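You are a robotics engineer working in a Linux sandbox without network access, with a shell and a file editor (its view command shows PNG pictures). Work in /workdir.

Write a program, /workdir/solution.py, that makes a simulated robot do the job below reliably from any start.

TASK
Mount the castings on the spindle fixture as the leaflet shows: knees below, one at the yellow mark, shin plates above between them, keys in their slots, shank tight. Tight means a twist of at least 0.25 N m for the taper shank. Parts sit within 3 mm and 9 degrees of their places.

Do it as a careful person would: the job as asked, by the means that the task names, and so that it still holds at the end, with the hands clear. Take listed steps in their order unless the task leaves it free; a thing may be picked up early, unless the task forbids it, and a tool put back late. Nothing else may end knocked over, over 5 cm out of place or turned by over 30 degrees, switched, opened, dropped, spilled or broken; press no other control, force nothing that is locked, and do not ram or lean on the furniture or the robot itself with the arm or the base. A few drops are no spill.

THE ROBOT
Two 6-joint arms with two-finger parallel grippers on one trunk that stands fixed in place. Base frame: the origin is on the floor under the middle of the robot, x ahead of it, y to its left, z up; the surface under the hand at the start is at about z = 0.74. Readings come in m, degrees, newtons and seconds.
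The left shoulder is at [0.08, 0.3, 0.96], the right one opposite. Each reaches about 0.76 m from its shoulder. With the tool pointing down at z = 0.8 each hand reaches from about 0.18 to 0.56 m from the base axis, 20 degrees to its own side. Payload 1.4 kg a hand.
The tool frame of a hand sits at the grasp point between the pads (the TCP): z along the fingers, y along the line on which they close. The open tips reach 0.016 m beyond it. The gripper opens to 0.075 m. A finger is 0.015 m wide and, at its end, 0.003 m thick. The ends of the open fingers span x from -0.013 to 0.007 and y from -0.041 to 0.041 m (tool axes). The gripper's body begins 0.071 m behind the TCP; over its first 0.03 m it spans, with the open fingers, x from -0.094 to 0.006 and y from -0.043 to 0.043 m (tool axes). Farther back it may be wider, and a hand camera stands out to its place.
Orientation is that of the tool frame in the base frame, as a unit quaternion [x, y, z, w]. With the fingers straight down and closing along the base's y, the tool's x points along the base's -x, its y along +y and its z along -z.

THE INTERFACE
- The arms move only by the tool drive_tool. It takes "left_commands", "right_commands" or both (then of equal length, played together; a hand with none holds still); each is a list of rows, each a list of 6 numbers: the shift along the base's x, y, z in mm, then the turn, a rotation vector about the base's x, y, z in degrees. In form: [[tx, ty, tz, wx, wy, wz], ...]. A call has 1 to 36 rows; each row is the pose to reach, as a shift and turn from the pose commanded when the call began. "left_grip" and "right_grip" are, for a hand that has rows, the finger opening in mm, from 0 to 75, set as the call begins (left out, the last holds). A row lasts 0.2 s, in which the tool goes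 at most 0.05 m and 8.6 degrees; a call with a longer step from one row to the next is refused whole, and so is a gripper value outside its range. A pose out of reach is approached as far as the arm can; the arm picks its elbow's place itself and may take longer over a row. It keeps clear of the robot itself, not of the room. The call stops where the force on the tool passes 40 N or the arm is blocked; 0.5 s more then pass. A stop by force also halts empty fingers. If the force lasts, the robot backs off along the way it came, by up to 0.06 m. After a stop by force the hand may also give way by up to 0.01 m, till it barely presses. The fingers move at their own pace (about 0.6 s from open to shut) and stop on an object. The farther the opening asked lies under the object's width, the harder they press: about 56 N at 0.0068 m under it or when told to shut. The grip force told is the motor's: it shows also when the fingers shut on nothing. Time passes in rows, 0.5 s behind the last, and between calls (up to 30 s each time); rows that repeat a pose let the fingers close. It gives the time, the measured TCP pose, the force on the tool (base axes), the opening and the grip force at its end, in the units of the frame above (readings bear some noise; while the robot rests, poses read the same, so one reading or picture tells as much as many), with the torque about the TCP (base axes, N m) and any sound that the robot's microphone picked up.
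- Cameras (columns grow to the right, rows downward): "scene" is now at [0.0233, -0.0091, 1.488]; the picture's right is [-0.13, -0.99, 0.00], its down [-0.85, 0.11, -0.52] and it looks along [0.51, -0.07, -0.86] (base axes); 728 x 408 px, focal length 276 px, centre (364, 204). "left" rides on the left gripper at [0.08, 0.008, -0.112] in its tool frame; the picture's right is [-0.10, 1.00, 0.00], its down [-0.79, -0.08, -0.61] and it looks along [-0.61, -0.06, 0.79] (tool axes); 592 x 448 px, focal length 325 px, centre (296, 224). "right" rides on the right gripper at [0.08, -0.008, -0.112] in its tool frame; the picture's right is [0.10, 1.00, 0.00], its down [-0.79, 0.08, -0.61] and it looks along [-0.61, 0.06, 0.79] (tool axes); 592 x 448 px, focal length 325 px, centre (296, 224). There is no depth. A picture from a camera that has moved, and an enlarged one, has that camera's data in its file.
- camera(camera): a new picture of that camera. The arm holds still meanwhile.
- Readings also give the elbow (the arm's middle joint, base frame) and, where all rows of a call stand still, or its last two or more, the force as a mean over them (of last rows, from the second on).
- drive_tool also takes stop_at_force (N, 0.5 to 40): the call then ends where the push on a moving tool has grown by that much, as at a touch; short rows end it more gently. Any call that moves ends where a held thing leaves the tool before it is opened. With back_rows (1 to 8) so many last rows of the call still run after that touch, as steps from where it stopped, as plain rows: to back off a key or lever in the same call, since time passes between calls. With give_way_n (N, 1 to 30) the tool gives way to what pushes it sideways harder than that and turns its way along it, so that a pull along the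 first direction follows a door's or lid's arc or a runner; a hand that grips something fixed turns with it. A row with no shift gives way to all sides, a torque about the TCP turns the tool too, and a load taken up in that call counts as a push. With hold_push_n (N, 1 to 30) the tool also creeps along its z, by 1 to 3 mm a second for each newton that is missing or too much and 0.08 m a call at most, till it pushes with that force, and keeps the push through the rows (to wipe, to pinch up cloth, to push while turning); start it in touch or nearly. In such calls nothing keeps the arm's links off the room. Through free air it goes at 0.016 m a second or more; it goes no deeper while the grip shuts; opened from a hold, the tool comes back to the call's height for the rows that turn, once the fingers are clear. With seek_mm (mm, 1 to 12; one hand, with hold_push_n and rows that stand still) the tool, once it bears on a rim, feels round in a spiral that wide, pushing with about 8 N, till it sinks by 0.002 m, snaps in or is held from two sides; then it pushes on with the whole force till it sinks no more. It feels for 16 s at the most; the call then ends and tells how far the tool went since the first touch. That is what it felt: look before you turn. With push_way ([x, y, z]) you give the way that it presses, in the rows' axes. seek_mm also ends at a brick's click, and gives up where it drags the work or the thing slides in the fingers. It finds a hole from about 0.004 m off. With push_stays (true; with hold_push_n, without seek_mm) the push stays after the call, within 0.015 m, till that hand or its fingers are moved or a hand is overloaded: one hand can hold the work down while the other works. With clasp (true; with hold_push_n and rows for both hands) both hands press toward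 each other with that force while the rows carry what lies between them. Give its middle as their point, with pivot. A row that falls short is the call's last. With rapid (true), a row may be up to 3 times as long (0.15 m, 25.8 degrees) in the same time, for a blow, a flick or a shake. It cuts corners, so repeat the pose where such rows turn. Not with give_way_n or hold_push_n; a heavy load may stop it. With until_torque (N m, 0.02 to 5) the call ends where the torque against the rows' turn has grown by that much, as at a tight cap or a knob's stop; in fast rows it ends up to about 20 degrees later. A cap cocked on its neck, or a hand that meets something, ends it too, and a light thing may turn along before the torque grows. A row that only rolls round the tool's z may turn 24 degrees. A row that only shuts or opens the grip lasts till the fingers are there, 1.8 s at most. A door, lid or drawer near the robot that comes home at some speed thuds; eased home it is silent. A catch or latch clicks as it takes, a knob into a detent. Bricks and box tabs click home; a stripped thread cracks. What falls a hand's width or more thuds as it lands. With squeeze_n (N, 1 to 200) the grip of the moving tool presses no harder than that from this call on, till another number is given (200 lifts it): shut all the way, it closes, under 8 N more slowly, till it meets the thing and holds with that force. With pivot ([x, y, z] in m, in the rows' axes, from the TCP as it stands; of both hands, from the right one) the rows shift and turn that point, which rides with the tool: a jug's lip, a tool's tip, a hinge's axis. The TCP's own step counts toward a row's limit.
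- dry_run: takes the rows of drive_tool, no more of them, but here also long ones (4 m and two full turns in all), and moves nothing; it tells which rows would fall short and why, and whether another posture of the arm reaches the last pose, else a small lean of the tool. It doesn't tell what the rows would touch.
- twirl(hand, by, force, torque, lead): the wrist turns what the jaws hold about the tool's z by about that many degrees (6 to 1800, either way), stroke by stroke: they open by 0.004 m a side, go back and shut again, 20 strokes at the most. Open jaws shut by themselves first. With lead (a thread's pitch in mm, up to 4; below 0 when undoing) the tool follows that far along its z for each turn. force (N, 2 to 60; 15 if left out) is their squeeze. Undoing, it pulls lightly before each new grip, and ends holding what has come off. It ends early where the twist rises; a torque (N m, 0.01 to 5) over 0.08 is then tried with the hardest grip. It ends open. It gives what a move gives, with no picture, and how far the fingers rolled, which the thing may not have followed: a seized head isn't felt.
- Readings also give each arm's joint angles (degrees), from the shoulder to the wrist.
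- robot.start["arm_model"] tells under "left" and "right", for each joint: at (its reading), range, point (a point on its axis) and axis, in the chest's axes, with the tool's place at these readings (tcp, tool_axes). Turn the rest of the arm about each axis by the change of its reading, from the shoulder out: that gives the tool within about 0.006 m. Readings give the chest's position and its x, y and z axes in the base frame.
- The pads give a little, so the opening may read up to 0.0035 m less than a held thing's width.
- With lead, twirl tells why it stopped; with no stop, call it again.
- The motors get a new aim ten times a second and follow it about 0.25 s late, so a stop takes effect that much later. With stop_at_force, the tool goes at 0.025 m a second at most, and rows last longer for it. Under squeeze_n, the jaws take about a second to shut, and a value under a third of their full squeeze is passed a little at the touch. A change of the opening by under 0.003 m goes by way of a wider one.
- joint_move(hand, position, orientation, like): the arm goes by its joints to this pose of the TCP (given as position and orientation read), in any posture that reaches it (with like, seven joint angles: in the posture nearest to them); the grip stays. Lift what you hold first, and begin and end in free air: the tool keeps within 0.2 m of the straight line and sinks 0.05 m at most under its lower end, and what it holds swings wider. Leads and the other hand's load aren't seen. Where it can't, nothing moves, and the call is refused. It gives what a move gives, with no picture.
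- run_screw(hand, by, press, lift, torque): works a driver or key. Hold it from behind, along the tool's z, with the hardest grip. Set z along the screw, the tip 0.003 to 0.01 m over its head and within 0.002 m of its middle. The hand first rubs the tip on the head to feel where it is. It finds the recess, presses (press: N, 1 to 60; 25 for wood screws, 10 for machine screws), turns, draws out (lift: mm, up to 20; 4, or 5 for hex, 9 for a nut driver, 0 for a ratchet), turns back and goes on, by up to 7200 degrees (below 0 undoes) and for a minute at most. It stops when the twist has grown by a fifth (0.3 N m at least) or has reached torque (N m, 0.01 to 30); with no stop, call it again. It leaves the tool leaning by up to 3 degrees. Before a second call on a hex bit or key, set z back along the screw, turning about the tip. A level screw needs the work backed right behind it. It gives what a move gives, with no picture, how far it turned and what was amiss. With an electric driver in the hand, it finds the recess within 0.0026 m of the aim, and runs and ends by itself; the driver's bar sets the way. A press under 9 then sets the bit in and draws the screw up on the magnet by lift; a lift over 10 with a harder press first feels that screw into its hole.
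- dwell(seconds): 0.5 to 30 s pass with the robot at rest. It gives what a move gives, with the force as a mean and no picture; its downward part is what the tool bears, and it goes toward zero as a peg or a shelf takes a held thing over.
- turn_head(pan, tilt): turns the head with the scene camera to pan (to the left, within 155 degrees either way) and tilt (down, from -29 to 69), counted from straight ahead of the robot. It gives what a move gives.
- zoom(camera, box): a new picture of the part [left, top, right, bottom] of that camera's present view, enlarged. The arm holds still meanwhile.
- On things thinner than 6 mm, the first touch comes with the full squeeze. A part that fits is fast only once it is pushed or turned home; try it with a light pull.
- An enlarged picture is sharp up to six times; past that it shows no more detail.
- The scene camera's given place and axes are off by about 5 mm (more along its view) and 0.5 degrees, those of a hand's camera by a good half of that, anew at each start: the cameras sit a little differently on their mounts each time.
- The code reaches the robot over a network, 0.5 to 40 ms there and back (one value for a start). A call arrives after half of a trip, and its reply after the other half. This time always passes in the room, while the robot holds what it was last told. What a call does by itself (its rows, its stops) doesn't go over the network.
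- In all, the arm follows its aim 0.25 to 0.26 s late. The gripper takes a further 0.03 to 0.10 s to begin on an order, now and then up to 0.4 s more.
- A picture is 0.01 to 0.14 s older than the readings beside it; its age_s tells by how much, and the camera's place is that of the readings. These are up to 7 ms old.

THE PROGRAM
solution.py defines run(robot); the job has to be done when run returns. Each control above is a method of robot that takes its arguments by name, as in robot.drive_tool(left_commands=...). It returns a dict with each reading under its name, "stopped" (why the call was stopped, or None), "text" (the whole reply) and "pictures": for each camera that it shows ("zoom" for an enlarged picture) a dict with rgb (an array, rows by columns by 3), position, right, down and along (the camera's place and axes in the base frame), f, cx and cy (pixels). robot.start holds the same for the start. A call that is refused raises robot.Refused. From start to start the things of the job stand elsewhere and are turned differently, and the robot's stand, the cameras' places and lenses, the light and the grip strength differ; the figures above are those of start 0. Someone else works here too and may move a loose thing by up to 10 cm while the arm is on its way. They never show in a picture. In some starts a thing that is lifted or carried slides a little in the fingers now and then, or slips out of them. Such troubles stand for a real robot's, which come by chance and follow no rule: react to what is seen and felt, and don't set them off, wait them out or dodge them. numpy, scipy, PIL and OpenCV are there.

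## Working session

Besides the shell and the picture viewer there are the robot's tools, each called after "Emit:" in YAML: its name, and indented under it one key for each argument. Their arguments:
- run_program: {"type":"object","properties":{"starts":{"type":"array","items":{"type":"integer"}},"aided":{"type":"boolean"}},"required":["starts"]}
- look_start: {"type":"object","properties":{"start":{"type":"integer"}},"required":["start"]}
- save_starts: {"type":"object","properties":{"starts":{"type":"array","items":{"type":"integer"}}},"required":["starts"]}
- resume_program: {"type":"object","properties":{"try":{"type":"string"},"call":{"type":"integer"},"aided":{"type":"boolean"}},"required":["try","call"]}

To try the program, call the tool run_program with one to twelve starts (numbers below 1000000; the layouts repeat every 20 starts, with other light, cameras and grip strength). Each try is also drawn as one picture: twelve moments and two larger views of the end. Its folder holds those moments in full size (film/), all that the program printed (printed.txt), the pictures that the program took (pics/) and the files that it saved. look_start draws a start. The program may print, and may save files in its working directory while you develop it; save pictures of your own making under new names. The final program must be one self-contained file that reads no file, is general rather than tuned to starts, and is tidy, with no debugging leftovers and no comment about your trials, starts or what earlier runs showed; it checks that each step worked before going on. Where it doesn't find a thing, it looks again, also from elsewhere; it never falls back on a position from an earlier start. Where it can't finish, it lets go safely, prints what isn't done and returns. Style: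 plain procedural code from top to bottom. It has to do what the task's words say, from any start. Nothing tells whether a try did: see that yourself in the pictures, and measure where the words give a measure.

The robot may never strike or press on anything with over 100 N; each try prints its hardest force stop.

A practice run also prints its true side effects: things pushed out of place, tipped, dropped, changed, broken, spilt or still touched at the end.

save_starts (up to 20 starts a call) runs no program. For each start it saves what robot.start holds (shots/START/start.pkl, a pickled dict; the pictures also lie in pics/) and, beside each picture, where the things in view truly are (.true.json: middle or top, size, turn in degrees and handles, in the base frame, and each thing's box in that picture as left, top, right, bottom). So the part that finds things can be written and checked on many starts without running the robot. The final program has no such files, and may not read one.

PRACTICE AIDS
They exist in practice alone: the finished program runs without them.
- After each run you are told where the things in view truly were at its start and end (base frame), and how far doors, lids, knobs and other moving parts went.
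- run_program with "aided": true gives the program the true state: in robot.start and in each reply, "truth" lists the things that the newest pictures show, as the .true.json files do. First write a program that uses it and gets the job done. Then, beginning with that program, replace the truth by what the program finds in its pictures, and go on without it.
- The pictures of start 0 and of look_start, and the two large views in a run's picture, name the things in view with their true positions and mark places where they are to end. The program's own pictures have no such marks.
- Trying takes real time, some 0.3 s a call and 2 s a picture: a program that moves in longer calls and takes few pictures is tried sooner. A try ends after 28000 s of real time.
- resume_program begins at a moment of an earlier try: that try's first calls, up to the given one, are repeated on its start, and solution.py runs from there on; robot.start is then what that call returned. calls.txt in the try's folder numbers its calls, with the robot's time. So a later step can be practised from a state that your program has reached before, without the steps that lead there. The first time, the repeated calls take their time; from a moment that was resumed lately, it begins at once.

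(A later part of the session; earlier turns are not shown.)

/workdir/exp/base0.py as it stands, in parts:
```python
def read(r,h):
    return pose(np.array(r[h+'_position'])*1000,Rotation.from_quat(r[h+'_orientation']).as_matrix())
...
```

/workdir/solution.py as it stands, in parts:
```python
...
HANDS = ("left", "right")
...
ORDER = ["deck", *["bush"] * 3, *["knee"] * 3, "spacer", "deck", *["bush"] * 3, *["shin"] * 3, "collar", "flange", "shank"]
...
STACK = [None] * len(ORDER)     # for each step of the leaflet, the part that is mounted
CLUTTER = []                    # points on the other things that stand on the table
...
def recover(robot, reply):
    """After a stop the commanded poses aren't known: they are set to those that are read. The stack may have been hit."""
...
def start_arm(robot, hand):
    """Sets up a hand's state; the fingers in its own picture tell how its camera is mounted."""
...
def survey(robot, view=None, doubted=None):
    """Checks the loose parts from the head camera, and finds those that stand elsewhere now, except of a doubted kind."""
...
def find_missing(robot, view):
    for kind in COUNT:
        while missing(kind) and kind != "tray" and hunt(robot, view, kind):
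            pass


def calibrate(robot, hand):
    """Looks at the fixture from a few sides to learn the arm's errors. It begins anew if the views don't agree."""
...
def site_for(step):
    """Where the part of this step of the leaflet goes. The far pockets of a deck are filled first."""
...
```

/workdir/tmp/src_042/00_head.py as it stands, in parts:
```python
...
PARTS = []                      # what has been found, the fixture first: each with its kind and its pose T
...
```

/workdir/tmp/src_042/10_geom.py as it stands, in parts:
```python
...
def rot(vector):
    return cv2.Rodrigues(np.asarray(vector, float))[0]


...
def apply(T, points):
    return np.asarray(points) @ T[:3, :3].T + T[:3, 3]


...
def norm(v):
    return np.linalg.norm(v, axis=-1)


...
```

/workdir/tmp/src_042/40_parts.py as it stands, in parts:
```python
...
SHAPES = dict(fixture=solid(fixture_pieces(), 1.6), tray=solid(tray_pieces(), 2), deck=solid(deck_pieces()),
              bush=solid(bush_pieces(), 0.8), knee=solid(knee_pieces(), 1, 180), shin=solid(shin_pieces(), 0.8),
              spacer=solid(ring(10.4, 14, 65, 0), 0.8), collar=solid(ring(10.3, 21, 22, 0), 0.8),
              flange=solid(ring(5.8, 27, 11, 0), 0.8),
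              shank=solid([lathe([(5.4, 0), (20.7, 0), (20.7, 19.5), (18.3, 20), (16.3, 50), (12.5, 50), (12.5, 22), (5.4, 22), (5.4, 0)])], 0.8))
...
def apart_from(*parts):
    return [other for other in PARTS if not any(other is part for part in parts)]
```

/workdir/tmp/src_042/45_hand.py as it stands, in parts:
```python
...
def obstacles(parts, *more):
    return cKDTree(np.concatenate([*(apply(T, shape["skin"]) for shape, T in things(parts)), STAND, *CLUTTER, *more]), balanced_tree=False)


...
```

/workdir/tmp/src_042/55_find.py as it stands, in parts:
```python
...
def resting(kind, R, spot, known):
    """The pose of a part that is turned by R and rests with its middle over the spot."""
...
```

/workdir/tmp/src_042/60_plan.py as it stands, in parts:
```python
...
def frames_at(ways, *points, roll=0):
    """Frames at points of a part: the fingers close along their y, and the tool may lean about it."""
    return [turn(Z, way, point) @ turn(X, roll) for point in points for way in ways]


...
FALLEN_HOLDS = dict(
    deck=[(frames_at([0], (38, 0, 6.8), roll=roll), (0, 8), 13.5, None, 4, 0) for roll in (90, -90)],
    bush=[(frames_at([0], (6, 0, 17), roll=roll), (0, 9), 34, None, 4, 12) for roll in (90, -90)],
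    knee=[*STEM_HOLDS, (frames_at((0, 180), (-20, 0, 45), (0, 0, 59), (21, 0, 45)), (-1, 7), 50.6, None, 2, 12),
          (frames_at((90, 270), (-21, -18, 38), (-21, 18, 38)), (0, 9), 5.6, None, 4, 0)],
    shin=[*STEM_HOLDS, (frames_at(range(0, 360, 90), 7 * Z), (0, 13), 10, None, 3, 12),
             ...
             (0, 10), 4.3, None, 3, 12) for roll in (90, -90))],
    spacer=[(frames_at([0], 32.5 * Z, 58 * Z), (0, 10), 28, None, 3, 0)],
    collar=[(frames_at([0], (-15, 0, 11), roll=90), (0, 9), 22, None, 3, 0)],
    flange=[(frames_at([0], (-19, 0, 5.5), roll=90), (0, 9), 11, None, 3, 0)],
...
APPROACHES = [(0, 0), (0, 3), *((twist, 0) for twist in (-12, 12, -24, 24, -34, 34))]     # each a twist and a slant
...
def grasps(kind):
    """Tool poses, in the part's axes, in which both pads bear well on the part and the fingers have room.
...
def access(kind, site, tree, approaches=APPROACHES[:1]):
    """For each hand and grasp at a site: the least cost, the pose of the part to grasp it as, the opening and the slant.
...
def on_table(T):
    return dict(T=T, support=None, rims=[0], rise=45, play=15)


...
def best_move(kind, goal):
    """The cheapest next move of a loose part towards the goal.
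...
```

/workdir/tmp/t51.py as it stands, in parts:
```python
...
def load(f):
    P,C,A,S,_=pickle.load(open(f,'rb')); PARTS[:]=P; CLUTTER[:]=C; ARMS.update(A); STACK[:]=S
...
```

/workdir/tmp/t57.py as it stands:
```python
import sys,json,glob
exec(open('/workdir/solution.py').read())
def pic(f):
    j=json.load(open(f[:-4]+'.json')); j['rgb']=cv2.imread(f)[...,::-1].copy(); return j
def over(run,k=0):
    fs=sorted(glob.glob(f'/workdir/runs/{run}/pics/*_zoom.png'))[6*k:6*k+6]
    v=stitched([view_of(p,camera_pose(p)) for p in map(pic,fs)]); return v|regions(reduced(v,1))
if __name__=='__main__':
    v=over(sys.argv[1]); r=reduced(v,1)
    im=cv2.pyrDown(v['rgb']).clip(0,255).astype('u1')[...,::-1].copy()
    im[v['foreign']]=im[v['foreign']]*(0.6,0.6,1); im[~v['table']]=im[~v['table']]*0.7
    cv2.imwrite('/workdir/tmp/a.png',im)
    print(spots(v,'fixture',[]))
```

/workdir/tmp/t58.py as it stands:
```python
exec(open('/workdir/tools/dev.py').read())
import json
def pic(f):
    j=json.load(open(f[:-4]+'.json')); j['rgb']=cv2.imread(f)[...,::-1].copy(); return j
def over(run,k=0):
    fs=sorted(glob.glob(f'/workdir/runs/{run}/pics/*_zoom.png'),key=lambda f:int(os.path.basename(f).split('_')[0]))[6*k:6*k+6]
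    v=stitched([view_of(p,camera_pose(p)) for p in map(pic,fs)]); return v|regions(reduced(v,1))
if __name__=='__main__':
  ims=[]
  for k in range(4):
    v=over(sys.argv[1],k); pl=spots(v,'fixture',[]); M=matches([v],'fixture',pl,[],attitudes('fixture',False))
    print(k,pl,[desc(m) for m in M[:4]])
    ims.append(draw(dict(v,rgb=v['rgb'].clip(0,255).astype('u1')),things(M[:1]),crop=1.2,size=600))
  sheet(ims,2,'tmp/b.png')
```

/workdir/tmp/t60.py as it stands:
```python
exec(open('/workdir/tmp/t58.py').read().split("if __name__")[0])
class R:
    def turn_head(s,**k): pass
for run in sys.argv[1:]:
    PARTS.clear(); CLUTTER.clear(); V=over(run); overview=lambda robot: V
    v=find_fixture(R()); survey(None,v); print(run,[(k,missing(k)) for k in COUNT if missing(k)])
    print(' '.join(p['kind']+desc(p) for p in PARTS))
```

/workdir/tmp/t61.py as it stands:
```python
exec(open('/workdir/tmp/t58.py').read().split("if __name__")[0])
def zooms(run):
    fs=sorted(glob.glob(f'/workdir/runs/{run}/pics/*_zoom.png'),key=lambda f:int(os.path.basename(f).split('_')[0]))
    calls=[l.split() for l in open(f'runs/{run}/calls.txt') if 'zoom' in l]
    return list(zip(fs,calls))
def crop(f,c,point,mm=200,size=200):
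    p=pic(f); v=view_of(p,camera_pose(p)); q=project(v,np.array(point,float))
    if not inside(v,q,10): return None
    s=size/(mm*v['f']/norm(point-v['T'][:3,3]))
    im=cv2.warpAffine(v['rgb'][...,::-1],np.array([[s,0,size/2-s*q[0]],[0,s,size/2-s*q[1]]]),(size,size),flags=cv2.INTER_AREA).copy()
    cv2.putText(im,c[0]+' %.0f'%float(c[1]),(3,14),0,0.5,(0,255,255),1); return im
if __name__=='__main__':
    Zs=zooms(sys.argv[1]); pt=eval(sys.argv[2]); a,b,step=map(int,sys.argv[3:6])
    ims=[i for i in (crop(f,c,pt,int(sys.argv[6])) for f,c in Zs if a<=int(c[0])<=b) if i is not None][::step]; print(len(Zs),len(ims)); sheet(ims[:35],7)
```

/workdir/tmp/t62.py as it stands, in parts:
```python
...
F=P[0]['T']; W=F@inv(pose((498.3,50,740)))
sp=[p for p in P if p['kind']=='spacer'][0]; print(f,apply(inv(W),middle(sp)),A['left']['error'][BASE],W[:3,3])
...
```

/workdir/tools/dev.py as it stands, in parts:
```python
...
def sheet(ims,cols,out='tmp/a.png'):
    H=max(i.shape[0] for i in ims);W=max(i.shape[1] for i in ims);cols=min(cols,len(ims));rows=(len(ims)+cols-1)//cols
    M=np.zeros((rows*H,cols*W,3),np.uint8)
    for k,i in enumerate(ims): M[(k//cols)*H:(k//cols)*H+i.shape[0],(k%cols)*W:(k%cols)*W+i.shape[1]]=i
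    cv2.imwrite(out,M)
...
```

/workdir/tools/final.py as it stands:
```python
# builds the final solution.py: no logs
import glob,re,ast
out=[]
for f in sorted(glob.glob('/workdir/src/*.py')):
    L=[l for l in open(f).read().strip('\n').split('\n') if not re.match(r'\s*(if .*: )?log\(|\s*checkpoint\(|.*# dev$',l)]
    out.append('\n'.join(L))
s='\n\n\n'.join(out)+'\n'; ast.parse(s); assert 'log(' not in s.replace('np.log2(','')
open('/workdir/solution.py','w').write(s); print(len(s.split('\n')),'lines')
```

View /workdir/tmp/a.png

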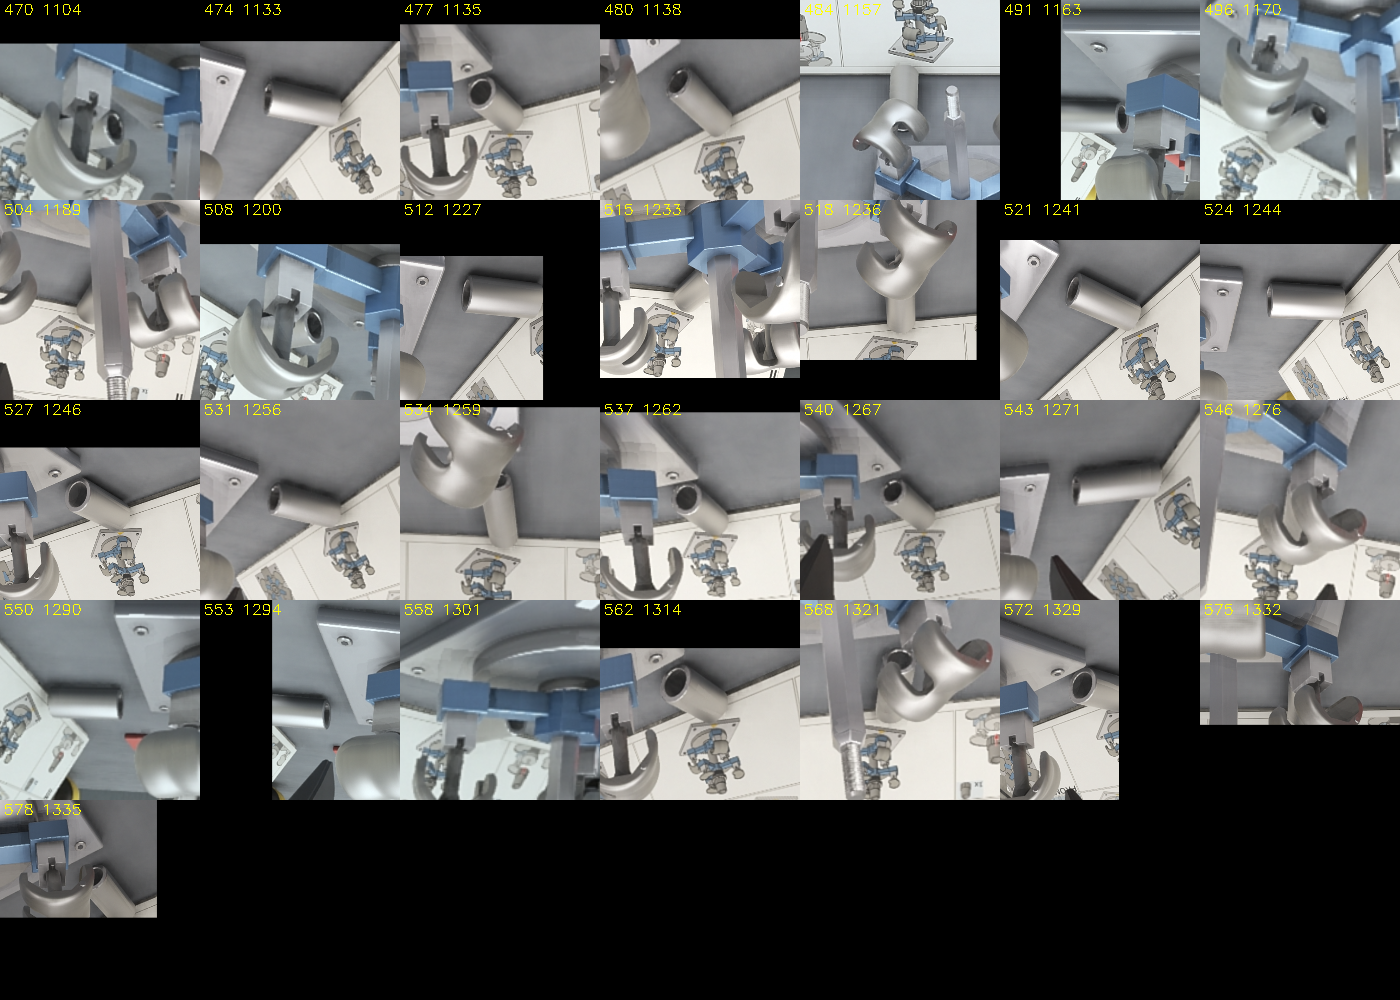

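```bash
cd /workdir && awk '$1>=270&&$1<400{printf "%s", ($4=="zoom"?"z":$4=="drive_tool"?"d":"J"); if ($1%10==0) printf "[%s:%d]",$1,$2}' runs/042_start45085/calls.txt; echo; cat > tmp/t63.py <<'E'
exec(open('/workdir/tmp/t61.py').read().rsplit("if __name__",1)[0])
Zs=zooms(sys.argv[1]); a,b=map(int,sys.argv[2:4]); ims=[]
for f,c in Zs:
    if a<=int(c[0])<=b:
        im=cv2.resize(cv2.imread(f),(260,196)); cv2.putText(im,c[0]+' %.0f'%float(c[1]),(3,14),0,0.5,(0,255,255),1); ims.append(im)
sheet(ims[:20],5)
E
timeout 100 python3 tmp/t63.py 042_start45085 322 365
```

```text
d[270:552]ddzzdddddz[280:565]zdddzzdzzd[290:580]zddddJJddd[300:604]zzzzzzdzzd[310:613]zzdzzdzzdz[320:630]zddzzddzzd[330:672]zzdzzzzdzz[340:683]dzzddzdzzd[350:708]zzdzzddzzd[360:729]zzdzzdzdzz[370:742]dzzdzzdzzd[380:760]zzdzzzzdzz[390:770]dzzdzzdzz
```

View /workdir/tmp/a.png

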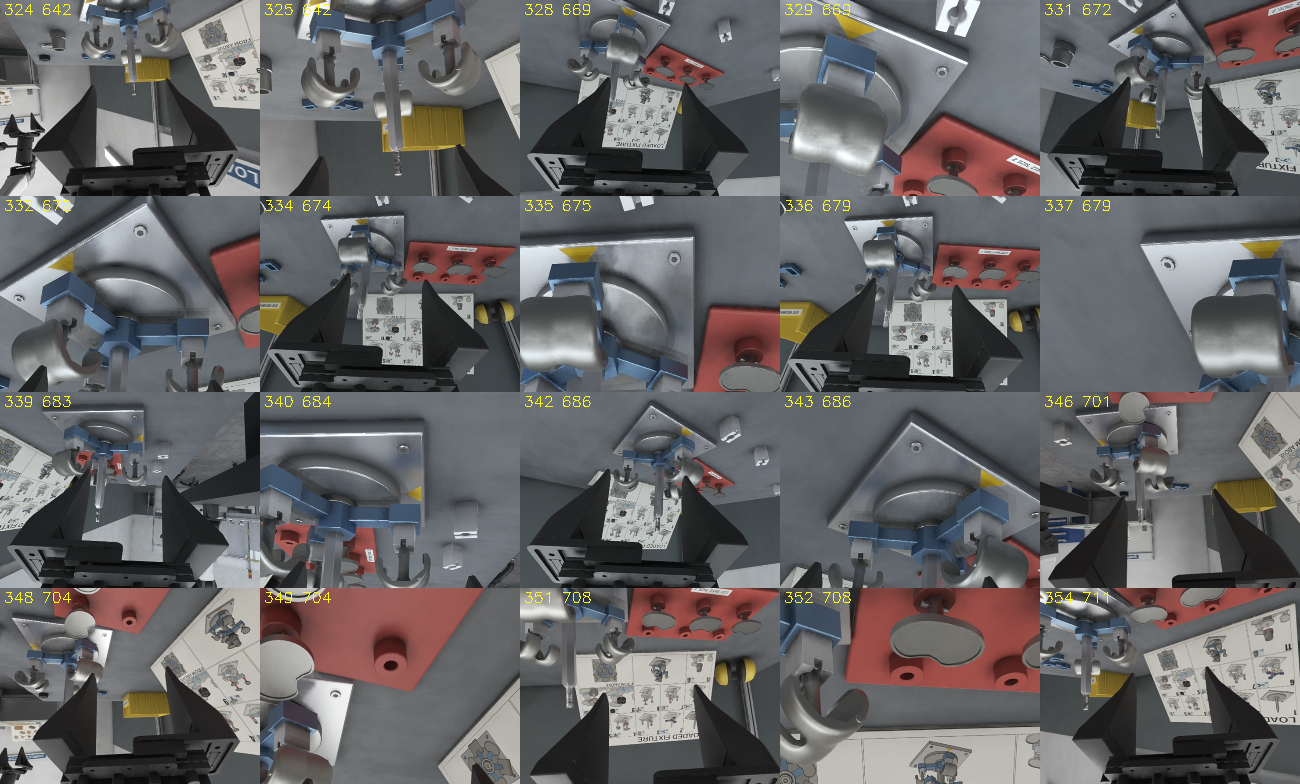

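```bash
cd /workdir && sed -n '289,298p' runs/042_start45085/calls.txt | tr '\n' ';'; echo; for d in runs/03[2-7]_*; do grep -h -B400 -E '!!.*(left the|leaves|slip|lost)' $d/log.txt 2>/dev/null | awk -v d=$(basename $d) '/MOVE/{m=$5" "$6} /lifted/{l=$2} / width /{w=$2} /!!/{printf "%s %s t-grip=%d; ", d,m,$2-w}'; done; echo; grep -h '!!' runs/037_*/log.txt | cut -c1-230 | head -5; timeout 100 python3 tmp/t57.py 042_start45085
```

```text
289 574.1 s zoom;290 580.8 s drive_tool;291 580.8 s zoom;292 582.6 s drive_tool;293 583.6 s drive_tool;294 585.0 s drive_tool;295 587.7 s drive_tool;296 588.5 s joint_move;297 589.2 s joint_move;298 598.8 s drive_tool;
032_start69 knee l t-grip=5; 032_start89 deck r t-grip=5; 033_start65 bush r t-grip=61; 033_start65 bush r t-grip=66; 033_start65 bush r t-grip=71; 033_start65 shin r t-grip=3; 033_start74 knee l t-grip=3; 034_start74 knee l t-grip=5; 035_start124 shin l t-grip=14; 035_start130 knee l t-grip=10; 036_start154 knee l t-grip=2; 037_start162 shin l t-grip=2; 037_start164 shin l t-grip=13; 037_start165 knee l>r t-grip=4; 
519 969 !! drive_tool stopped in row 7 (left hand): the held thing left the tool; the commanded pose i []
370 651 !! drive_tool stopped in row 13 (left hand): the held thing left the tool; the commanded pose []
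177 389 !! drive_tool stopped in row 9 (left hand): the held thing left the tool; the commanded pose i []
[array([ 382.13468402, -104.63694751,  750.        ])]
```

View /workdir/tmp/a.png

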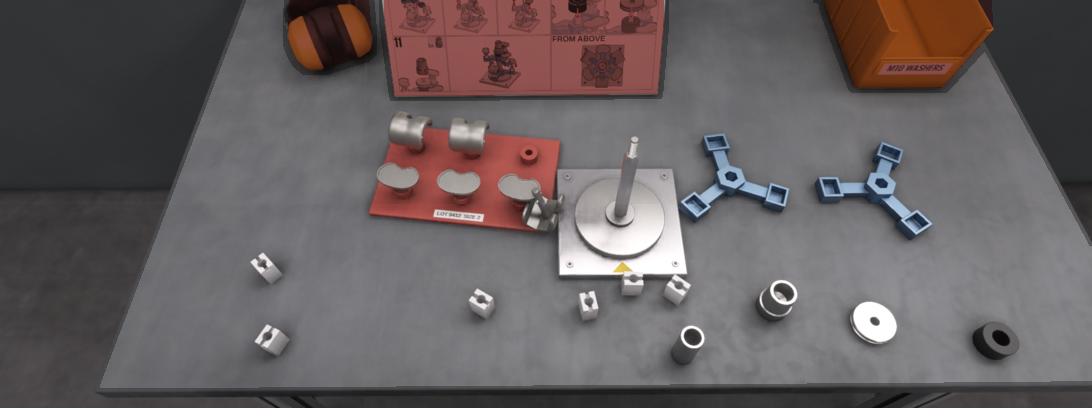

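```bash
cd /workdir && cat > tmp/t64.py <<'E'
exec(open('/workdir/tmp/t62.py').read().split("if __name__")[0])
from multiprocessing import Pool
base=FALLEN_HOLDS['spacer']
V=dict(base=base,
 tw=[(frames_at([0], 32.5 * Z, 58 * Z), (0, 10), 28, None, 3, 12)],
 tip=base+[(frames_at([0], 32.5 * Z, 45*Z, 58 * Z), (0, 13), 28, None, 7, 12)],
 end=base+[(frames_at([0], 32.5 * Z, 45*Z, 58 * Z), (0, 13), 28, None, 7, 12),(frames_at([0], (0,0,32.5),roll=90), (0, 8), 65, None, 5, 0)])
tree=obstacles(apart_from(sp)); rng=np.random.default_rng(0); Ts=[sp['T']]
while len(Ts)<70:
    xy=rng.uniform((-200,-230),(200,230)); T=resting('spacer',rot(Z*rng.uniform(0,7))@rot(Y*np.pi/2),F[:3,3]+(*xy,0),PARTS)
    pts=apply(T,SHAPES['spacer']['skin'])
    if tree.query(pts[pts[:,2]>753])[0].min()>1.5 and pts[:,0].max()<682 and norm(xy)>80: Ts.append(T)
def f(name):
    FALLEN_HOLDS['spacer']=V[name]; grasps.cache_clear(); t=time.time()
    c=np.array([(access('spacer',on_table(T),tree,APPROACHES)[0]+grasps('spacer')[2]).min() for T in Ts[:int(sys.argv[1])]])
    return name,len(grasps('spacer')[0]),c,(time.time()-t)/len(c)
with Pool(2) as p:
    for name,n,c,dt in p.imap(f,sys.argv[2:]): print(name,n,'case %.1f'%c[0],'none',np.isinf(c).sum(),'of',len(c),'%.1fs'%dt,[tuple((apply(T,(0,0,32.5))-F[:3,3])[:2].astype(int).tolist()) for T,x in zip(Ts,c) if np.isinf(x)])
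E
time timeout 500 python3 -u tmp/t64.py 50 base tw tip end
```

```text
runs/036_start152/state240.pkl [597.41 111.96 772.19] [ 0.82 -4.92  1.59  0.   -0.01  0.  ] [ 1.8  -3.26  0.  ]
base 138 case inf none 6 of 50 2.0s [(141, 64), (54, -105), (88, 11), (128, -9), (103, 5), (129, -38)]
tw 138 case 27.1 none 3 of 50 2.8s [(88, 11), (103, 5), (129, -38)]
tip 209 case 11.5 none 3 of 50 4.4s [(88, 11), (103, 5), (129, -38)]
end 233 case 11.5 none 3 of 50 5.0s [(88, 11), (103, 5), (129, -38)]
real	6m29.161s
user	11m35.033s
sys	0m4.701s
```

```bash
cd /workdir && python3 - <<'E'
p='src/60_plan.py'; s=open(p).read()
a='''    spacer=[(frames_at([0], 32.5 * Z, 58 * Z), (0, 10), 28, None, 3, 0)],
'''
b='''    spacer=[(frames_at([0], 32.5 * Z, 58 * Z), (0, 10), 28, None, 3, 12), (frames_at([0], 32.5 * Z, 45 * Z, 58 * Z), (0, 13), 28, None, 7, 12)],
'''
assert s.count(a)==1; open(p,'w').write(s.replace(a,b))
E
cat > tmp/t65.py <<'E'
exec(open('/workdir/tmp/t62.py').read().split("if __name__")[0])
t=time.time(); m=best_move('spacer',site_for(7)); print(time.time()-t,m and m['cost'],m and m['site']['support'] is PARTS[0])
for g in m['grips']: print(g['hand'],g['opening'],g['slant'],(g['T']@g['G'])[:3,2:].T,g['G'][:3,3],g['T'][:3,2])
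E
timeout 200 python3 tmp/t65.py
cat > exp/res40012.py <<'E'
import glob,json
def _pic(f):
    j=json.load(open(f[:-4]+'.json')); j['rgb']=cv2.imread(f)[...,::-1].copy(); return j
def prepare(robot):
    global overview
    pics={c:robot.camera(camera=c)['pictures'][c] for c in ('left','right','scene')}
    robot.start=dict(robot.start,pictures=pics)
    for hand in HANDS: start_arm(robot,hand)
    recover(robot,robot.start)
    P,C=pickle.load(open('/workdir/tmp/p40012.pkl','rb')); PARTS[:]=P; CLUTTER[:]=C
    PARTS[:]=PARTS[:1]
    for step in range(7):
        STACK[step]=dict(kind=ORDER[step],T=site_for(step)['T'],mounted=True); PARTS.append(STACK[step])
    view=survey(robot)
    for hand in HANDS: calibrate(robot,hand)
    find_missing(robot,view)
    return True
E
cat > tmp/t66.py <<'E'
sys_argv=None
import sys; sys.argv=['x','042_start40012']
exec(open('/workdir/tmp/t60.py').read())
pickle.dump((PARTS,CLUTTER),open('/workdir/tmp/p40012.pkl','wb'))
E
timeout 100 python3 tmp/t66.py | head -1; tools/b.sh 8 4 "" "" exp/res40012.py; sed -n '443,446p' runs/042_start40012/calls.txt
```

```text
runs/036_start152/state240.pkl [597.41 111.96 772.19] [ 0.82 -4.92  1.59  0.   -0.01  0.  ] [ 1.8  -3.26  0.  ]
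23.0347683429718 45.12941844002839 True
left 44.0 0 [[  0.28  -0.47  -0.84]
 [611.64 120.56 764.87]] [12.56  0.   61.36] [-1.   -0.04 -0.  ]
right 44.0 0 [[   0.07    0.72   -0.69]
 [ 351.54   16.23 1024.5 ]] [ 0.   0.  22.5] [ 0.07  0.72 -0.69]
left 44.0 0 [[   0.03   -0.93   -0.36]
 [ 391.95   26.02 1034.34]] [-4.44  0.   49.49] [ 0.88  0.45 -0.15]
042_start40012 [('bush', 1)]
443 1036.3 s zoom
444 1053.8 s drive_tool
445 1059.4 s drive_tool
446 1059.4 s zoom
```

Emit:
resume_program:
  try: "042_start40012"
  call: 445
  aided: true

```text
start 40012: the program ran to its end; ended at 1512 s after 171 calls; force stops 0; side effects: none; picture: runs/043_start40012/film.png
truly, at the start (base frame, m): star deck middle [0.532, -0.125, 0.752], turned -113.0 degrees; socket bush middle [0.385, 0.319, 0.757], turned 119.0 degrees; small knee casting middle [0.581, 0.459, 0.781], turned -96.0 degrees; socket bush middle [0.642, 0.078, 0.757], turned -65.0 degrees; small knee casting middle [0.585, 0.374, 0.781], turned -88.0 degrees; socket bush middle [0.332, 0.249, 0.757], turned -3.0 degrees; small knee casting middle [0.589, 0.288, 0.781], turned -80.0 degrees; star deck middle [0.502, -0.427, 0.752], turned -13.0 degrees; socket bush middle [0.321, 0.443, 0.757], turned 0.0 degrees; small shin plate middle [0.501, 0.455, 0.77], turned -96.0 degrees; socket bush middle [0.401, -0.044, 0.757], turned -160.0 degrees; small shin plate middle [0.487, 0.379, 0.77], turned 16.0 degrees; socket bush middle [0.336, 0.12, 0.757], turned 161.0 degrees; small shin plate middle [0.508, 0.285, 0.77], turned -80.0 degrees; spacer tube middle [0.597, 0.112, 0.772], turned 68.0 degrees; collar middle [0.37, -0.398, 0.751], turned -97.0 degrees
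truly, at the end (base frame, m): star deck middle [0.505, 0.062, 0.782], turned 150.0 degrees; socket bush middle [0.385, 0.319, 0.757], turned 119.0 degrees; small knee casting middle [0.533, 0.11, 0.819], turned 149.0 degrees; socket bush middle [0.532, -0.009, 0.791], turned 30.0 degrees; small knee casting middle [0.533, -0.01, 0.819], turned 31.0 degrees; socket bush middle [0.532, 0.109, 0.791], turned -30.0 degrees; small knee casting middle [0.429, 0.05, 0.819], turned -90.0 degrees; socket bush middle [0.321, 0.443, 0.757], turned 0.0 degrees; small shin plate middle [0.5, 0.455, 0.77], turned -96.0 degrees; socket bush middle [0.401, -0.044, 0.757], turned -160.0 degrees; small shin plate middle [0.487, 0.379, 0.77], turned 16.0 degrees; small shin plate middle [0.508, 0.285, 0.77], turned -80.0 degrees; spacer tube middle [0.498, 0.049, 0.827], turned -23.0 degrees; rack flange middle [0.318, -0.159, 0.745], turned 76.0 degrees; taper shank middle [0.349, -0.272, 0.765], turned -82.0 degrees; leaflet middle [0.775, 0.057, 0.873], turned -90.0 degrees
stack 8
```

```bash
cd /workdir; grep -E 'MOVE|NOTE|width|pick off|PLACED|!!|survey|measure spacer' runs/043_start40012/log.txt | cut -c1-150 | head -50
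```

```text
11 1061 survey [('spacer', 1)] #1
34 1110 NOTE way round spacer -90.18 -89.35
34 1110 NOTE hunt spacer [487.8 -22.1 772.5] 0.3 [488. -15.2 771.5] -0.96 #2
45 1139 NOTE hunt spacer [498.9 47.1 815. ] 0.35 [530.6 -0.5 865. ] -0.86 #3
55 1170 NOTE hunt spacer [642.1 109.3 772.5] 0.71 [640.4 111. 751.8] 0.01 #4
55 1170 measure spacer 0.67 [ 0. -0. 0.] [-4.4 -0.2 -0. ] #5
55 1170 MOVE 7 spacer l>r>l goal 42.36 28 [640.4 111. 751.8] tilt 70.0
57 1194 measure spacer 0.7 [ 0.9 -0.3 -0.5] [ 0. -0.3 0. ] #6
59 1196 pick off [ 0.2 -1. 1. ]
60 1198 width 27.0 28 [-0.2 -1. 0.7]
66 1213 measure spacer 0.78 [-0. 1.6 -1. ] [ 0.1 1.7 -1.3] #7
66 1213 measure spacer 0.75 [ 0. -0.1 -0. ] [ 0.1 0.7 -0.6] #8
69 1214 measure spacer 0.78 [ 0. 0.3 -0.1] [-0. 0.7 -0.7] #9
69 1214 measure spacer 0.74 [-0.1 0.4 -0. ] [-0.4 -0.5 0.4] #10
70 1216 pick off [ 0.6 -0.5 -0.8]
71 1222 width 33.0 28 [ 0.6 -0.1 -1.4]
73 1224 NOTE aside True 99.0
73 1224 NOTE aside False 0.0
76 1230 measure spacer 0.59 [ 1.5 -0.7 -0.3] [-1.7 -2. 0.6] #11
81 1235 measure spacer 0.22 [-2.3 2.7 4.7] [-1.6 -1.4 -1.3] #12
81 1235 PLACED spacer [0. 0. 0.] [0. 0. 0.]
91 1252 measure spacer 0.65 [-3.8 7.5 -8. ] [-7.8 -6.5 -2. ] #13
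91 1252 PLACED spacer [-4.1 6.1 -2.6] [-7.8 -6.5 -2. ]
91 1252 NOTE failed
91 1252 MOVE 7 spacer r goal 2.11 28 [355.1 87.5 751.3] tilt 60.0
94 1272 measure spacer 0.73 [-0. -0.1 0. ] [-0.2 0.2 0. ] #14
97 1276 pick off [0.7 0.3 2. ]
98 1276 width 26.6 28 [ 0.6 -0.2 1.6]
104 1290 measure spacer 0.59 [2.8 2.5 0.5] [ 1.4 -0.3 -0. ] #15
171 1512 measure spacer 0.65 [-0.3 -0.8 -2.2] [ 0.1 -1.1 -1. ] #16
171 1512 PLACED spacer [ 0.3 -0.7 -2.2] [ 0.1 -1.1 -1. ]
```

```bash
cd /workdir && awk '$1>=104' runs/043_start40012/log.txt | grep -E 'down|eased|off|settled' | cut -c1-70 | sed -n '1,14p;30,36p;60,70p'
```

```text
104 1290 off [ -0.9 0.7 142.2 1. 0.9 0. ] [ 1.1 -0.1 4. 0.6 -0.6 -0. ]
107 1293 settled [ -0.5 1.7 144.8 0.2 -0.1 0.3]
108 1294 down 136.83 [ -0.6 2.7 139.9 0.2 -0.4 0.5]
109 1300 eased [ -5.6 -2.3 124.8 -1.7 1.5 0. ]
110 1302 down 117.83 [ -0. 1.9 122.4 0.3 -0.6 0.5]
111 1308 eased [ -5.5 -4.1 108.7 -1.3 1.7 0.2]
112 1310 down 102.73 [ 0.4 1.1 108.4 0.3 -0.4 0.5]
113 1316 eased [ -3.1 -1.8 100.6 -0.6 1.1 0. ]
114 1318 down 93.63 [ 1.8 2.4 103.3 0.6 -0.7 0.4]
115 1324 eased [-2. 0.3 94.3 -0.6 0.7 0.3]
116 1326 down 87.29 [ 0. 1.3 91.1 0.3 -0.4 0.4]
117 1331 eased [-0.8 -0.6 83.8 -0.5 0.3 0.2]
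118 1333 down 76.82 [ 0.2 1.2 80.9 0. -0.3 0.6]
119 1339 eased [-0.3 -0.7 74.2 -0.2 0.1 -0.3]
135 1395 down 31.1 [ 1.7 1.6 38.7 0.7 -0.6 0. ]
136 1400 eased [ 1.3 -0.3 33.4 0.1 0.1 -0.8]
137 1402 down 26.42 [ 1.6 2.4 34.1 0.7 -0.6 0.3]
138 1408 eased [ 1.6 0. 31. 0.3 -0.3 -0.5]
139 1410 down 23.99 [ 2. 1.4 31.3 0.7 -0.6 -0.2]
140 1415 eased [ 1.2 -0.5 26. 0.1 0.1 -0.7]
141 1417 down 18.98 [ 1.9 2. 27. 0.8 -0.7 -0.1]
165 1502 down -2.5 [ 2.2 2.2 3.2 0.9 -0.9 0.2]
166 1508 eased [ 1.8 0.6 2.8 0.4 -0.3 -0.5]
```

```bash
cd /workdir && python3 tools/final.py && python3 tmp/lint.py | grep -v shadows; cp solution.py tmp/final_044.py; wc solution.py; diff tmp/final_042.py solution.py; head -60 solution.py
```

```text
2060 lines
unused top ['run']
156 4
  2059  14235 106475 solution.py
796c796
<     spacer=[(frames_at([0], 32.5 * Z, 58 * Z), (0, 10), 28, None, 3, 0)],
---
>     spacer=[(frames_at([0], 32.5 * Z, 58 * Z), (0, 10), 28, None, 3, 12), (frames_at([0], 32.5 * Z, 45 * Z, 58 * Z), (0, 13), 28, None, 7, 12)],
"""Mounts decks, bushes and castings on the spindle fixture in the leaflet's order, and screws the taper shank tight.

The parts are found and measured by matching the edges of their shapes to pictures. The same matching tells how far each
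hand is from where its motors read it. Lengths are in mm and poses are 4 x 4 matrices in the base frame.
"""
import contextlib
import functools
import itertools

import cv2
import numpy as np
from scipy.linalg import block_diag
from scipy.spatial import cKDTree
from scipy.spatial.transform import Rotation

RAD = np.pi / 180
X, Y, Z = np.eye(3)
HANDS = ("left", "right")
TABLE = 740.0
ORDER = ["deck", *["bush"] * 3, *["knee"] * 3, "spacer", "deck", *["bush"] * 3, *["shin"] * 3, "collar", "flange", "shank"]
DECKS = [step for step, kind in enumerate(ORDER) if kind == "deck"]

PARTS = []                      # what has been found, the fixture first: each with its kind and its pose T
STACK = [None] * len(ORDER)     # for each step of the leaflet, the part that is mounted
CLUTTER = []                    # points on the other things that stand on the table
SHUNNED = []                    # the hands and grasps that have failed on the present step
ARMS = {}                       # for each hand: its readings, its command, and what is known of its errors


# ---------------------------------------------------------------- poses

def rot(vector):
    return cv2.Rodrigues(np.asarray(vector, float))[0]


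def rotvec(R):
    return Rotation.from_matrix(R[..., :3, :3]).as_rotvec()


def pose(p=(0, 0, 0), R=None):
    T = np.eye(4)
    T[:3, 3] = p
    if R is not None:
        T[:3, :3] = R
    return T


def turn(axis, degrees, p=(0, 0, 0)):
    return pose(p, rot(np.asarray(axis) * degrees * RAD))


def inv(T):
    return pose(-T[:3, :3].T @ T[:3, 3], T[:3, :3].T)


def apply(T, points):
    return np.asarray(points) @ T[:3, :3].T + T[:3, 3]


def shifted(T, by):
```

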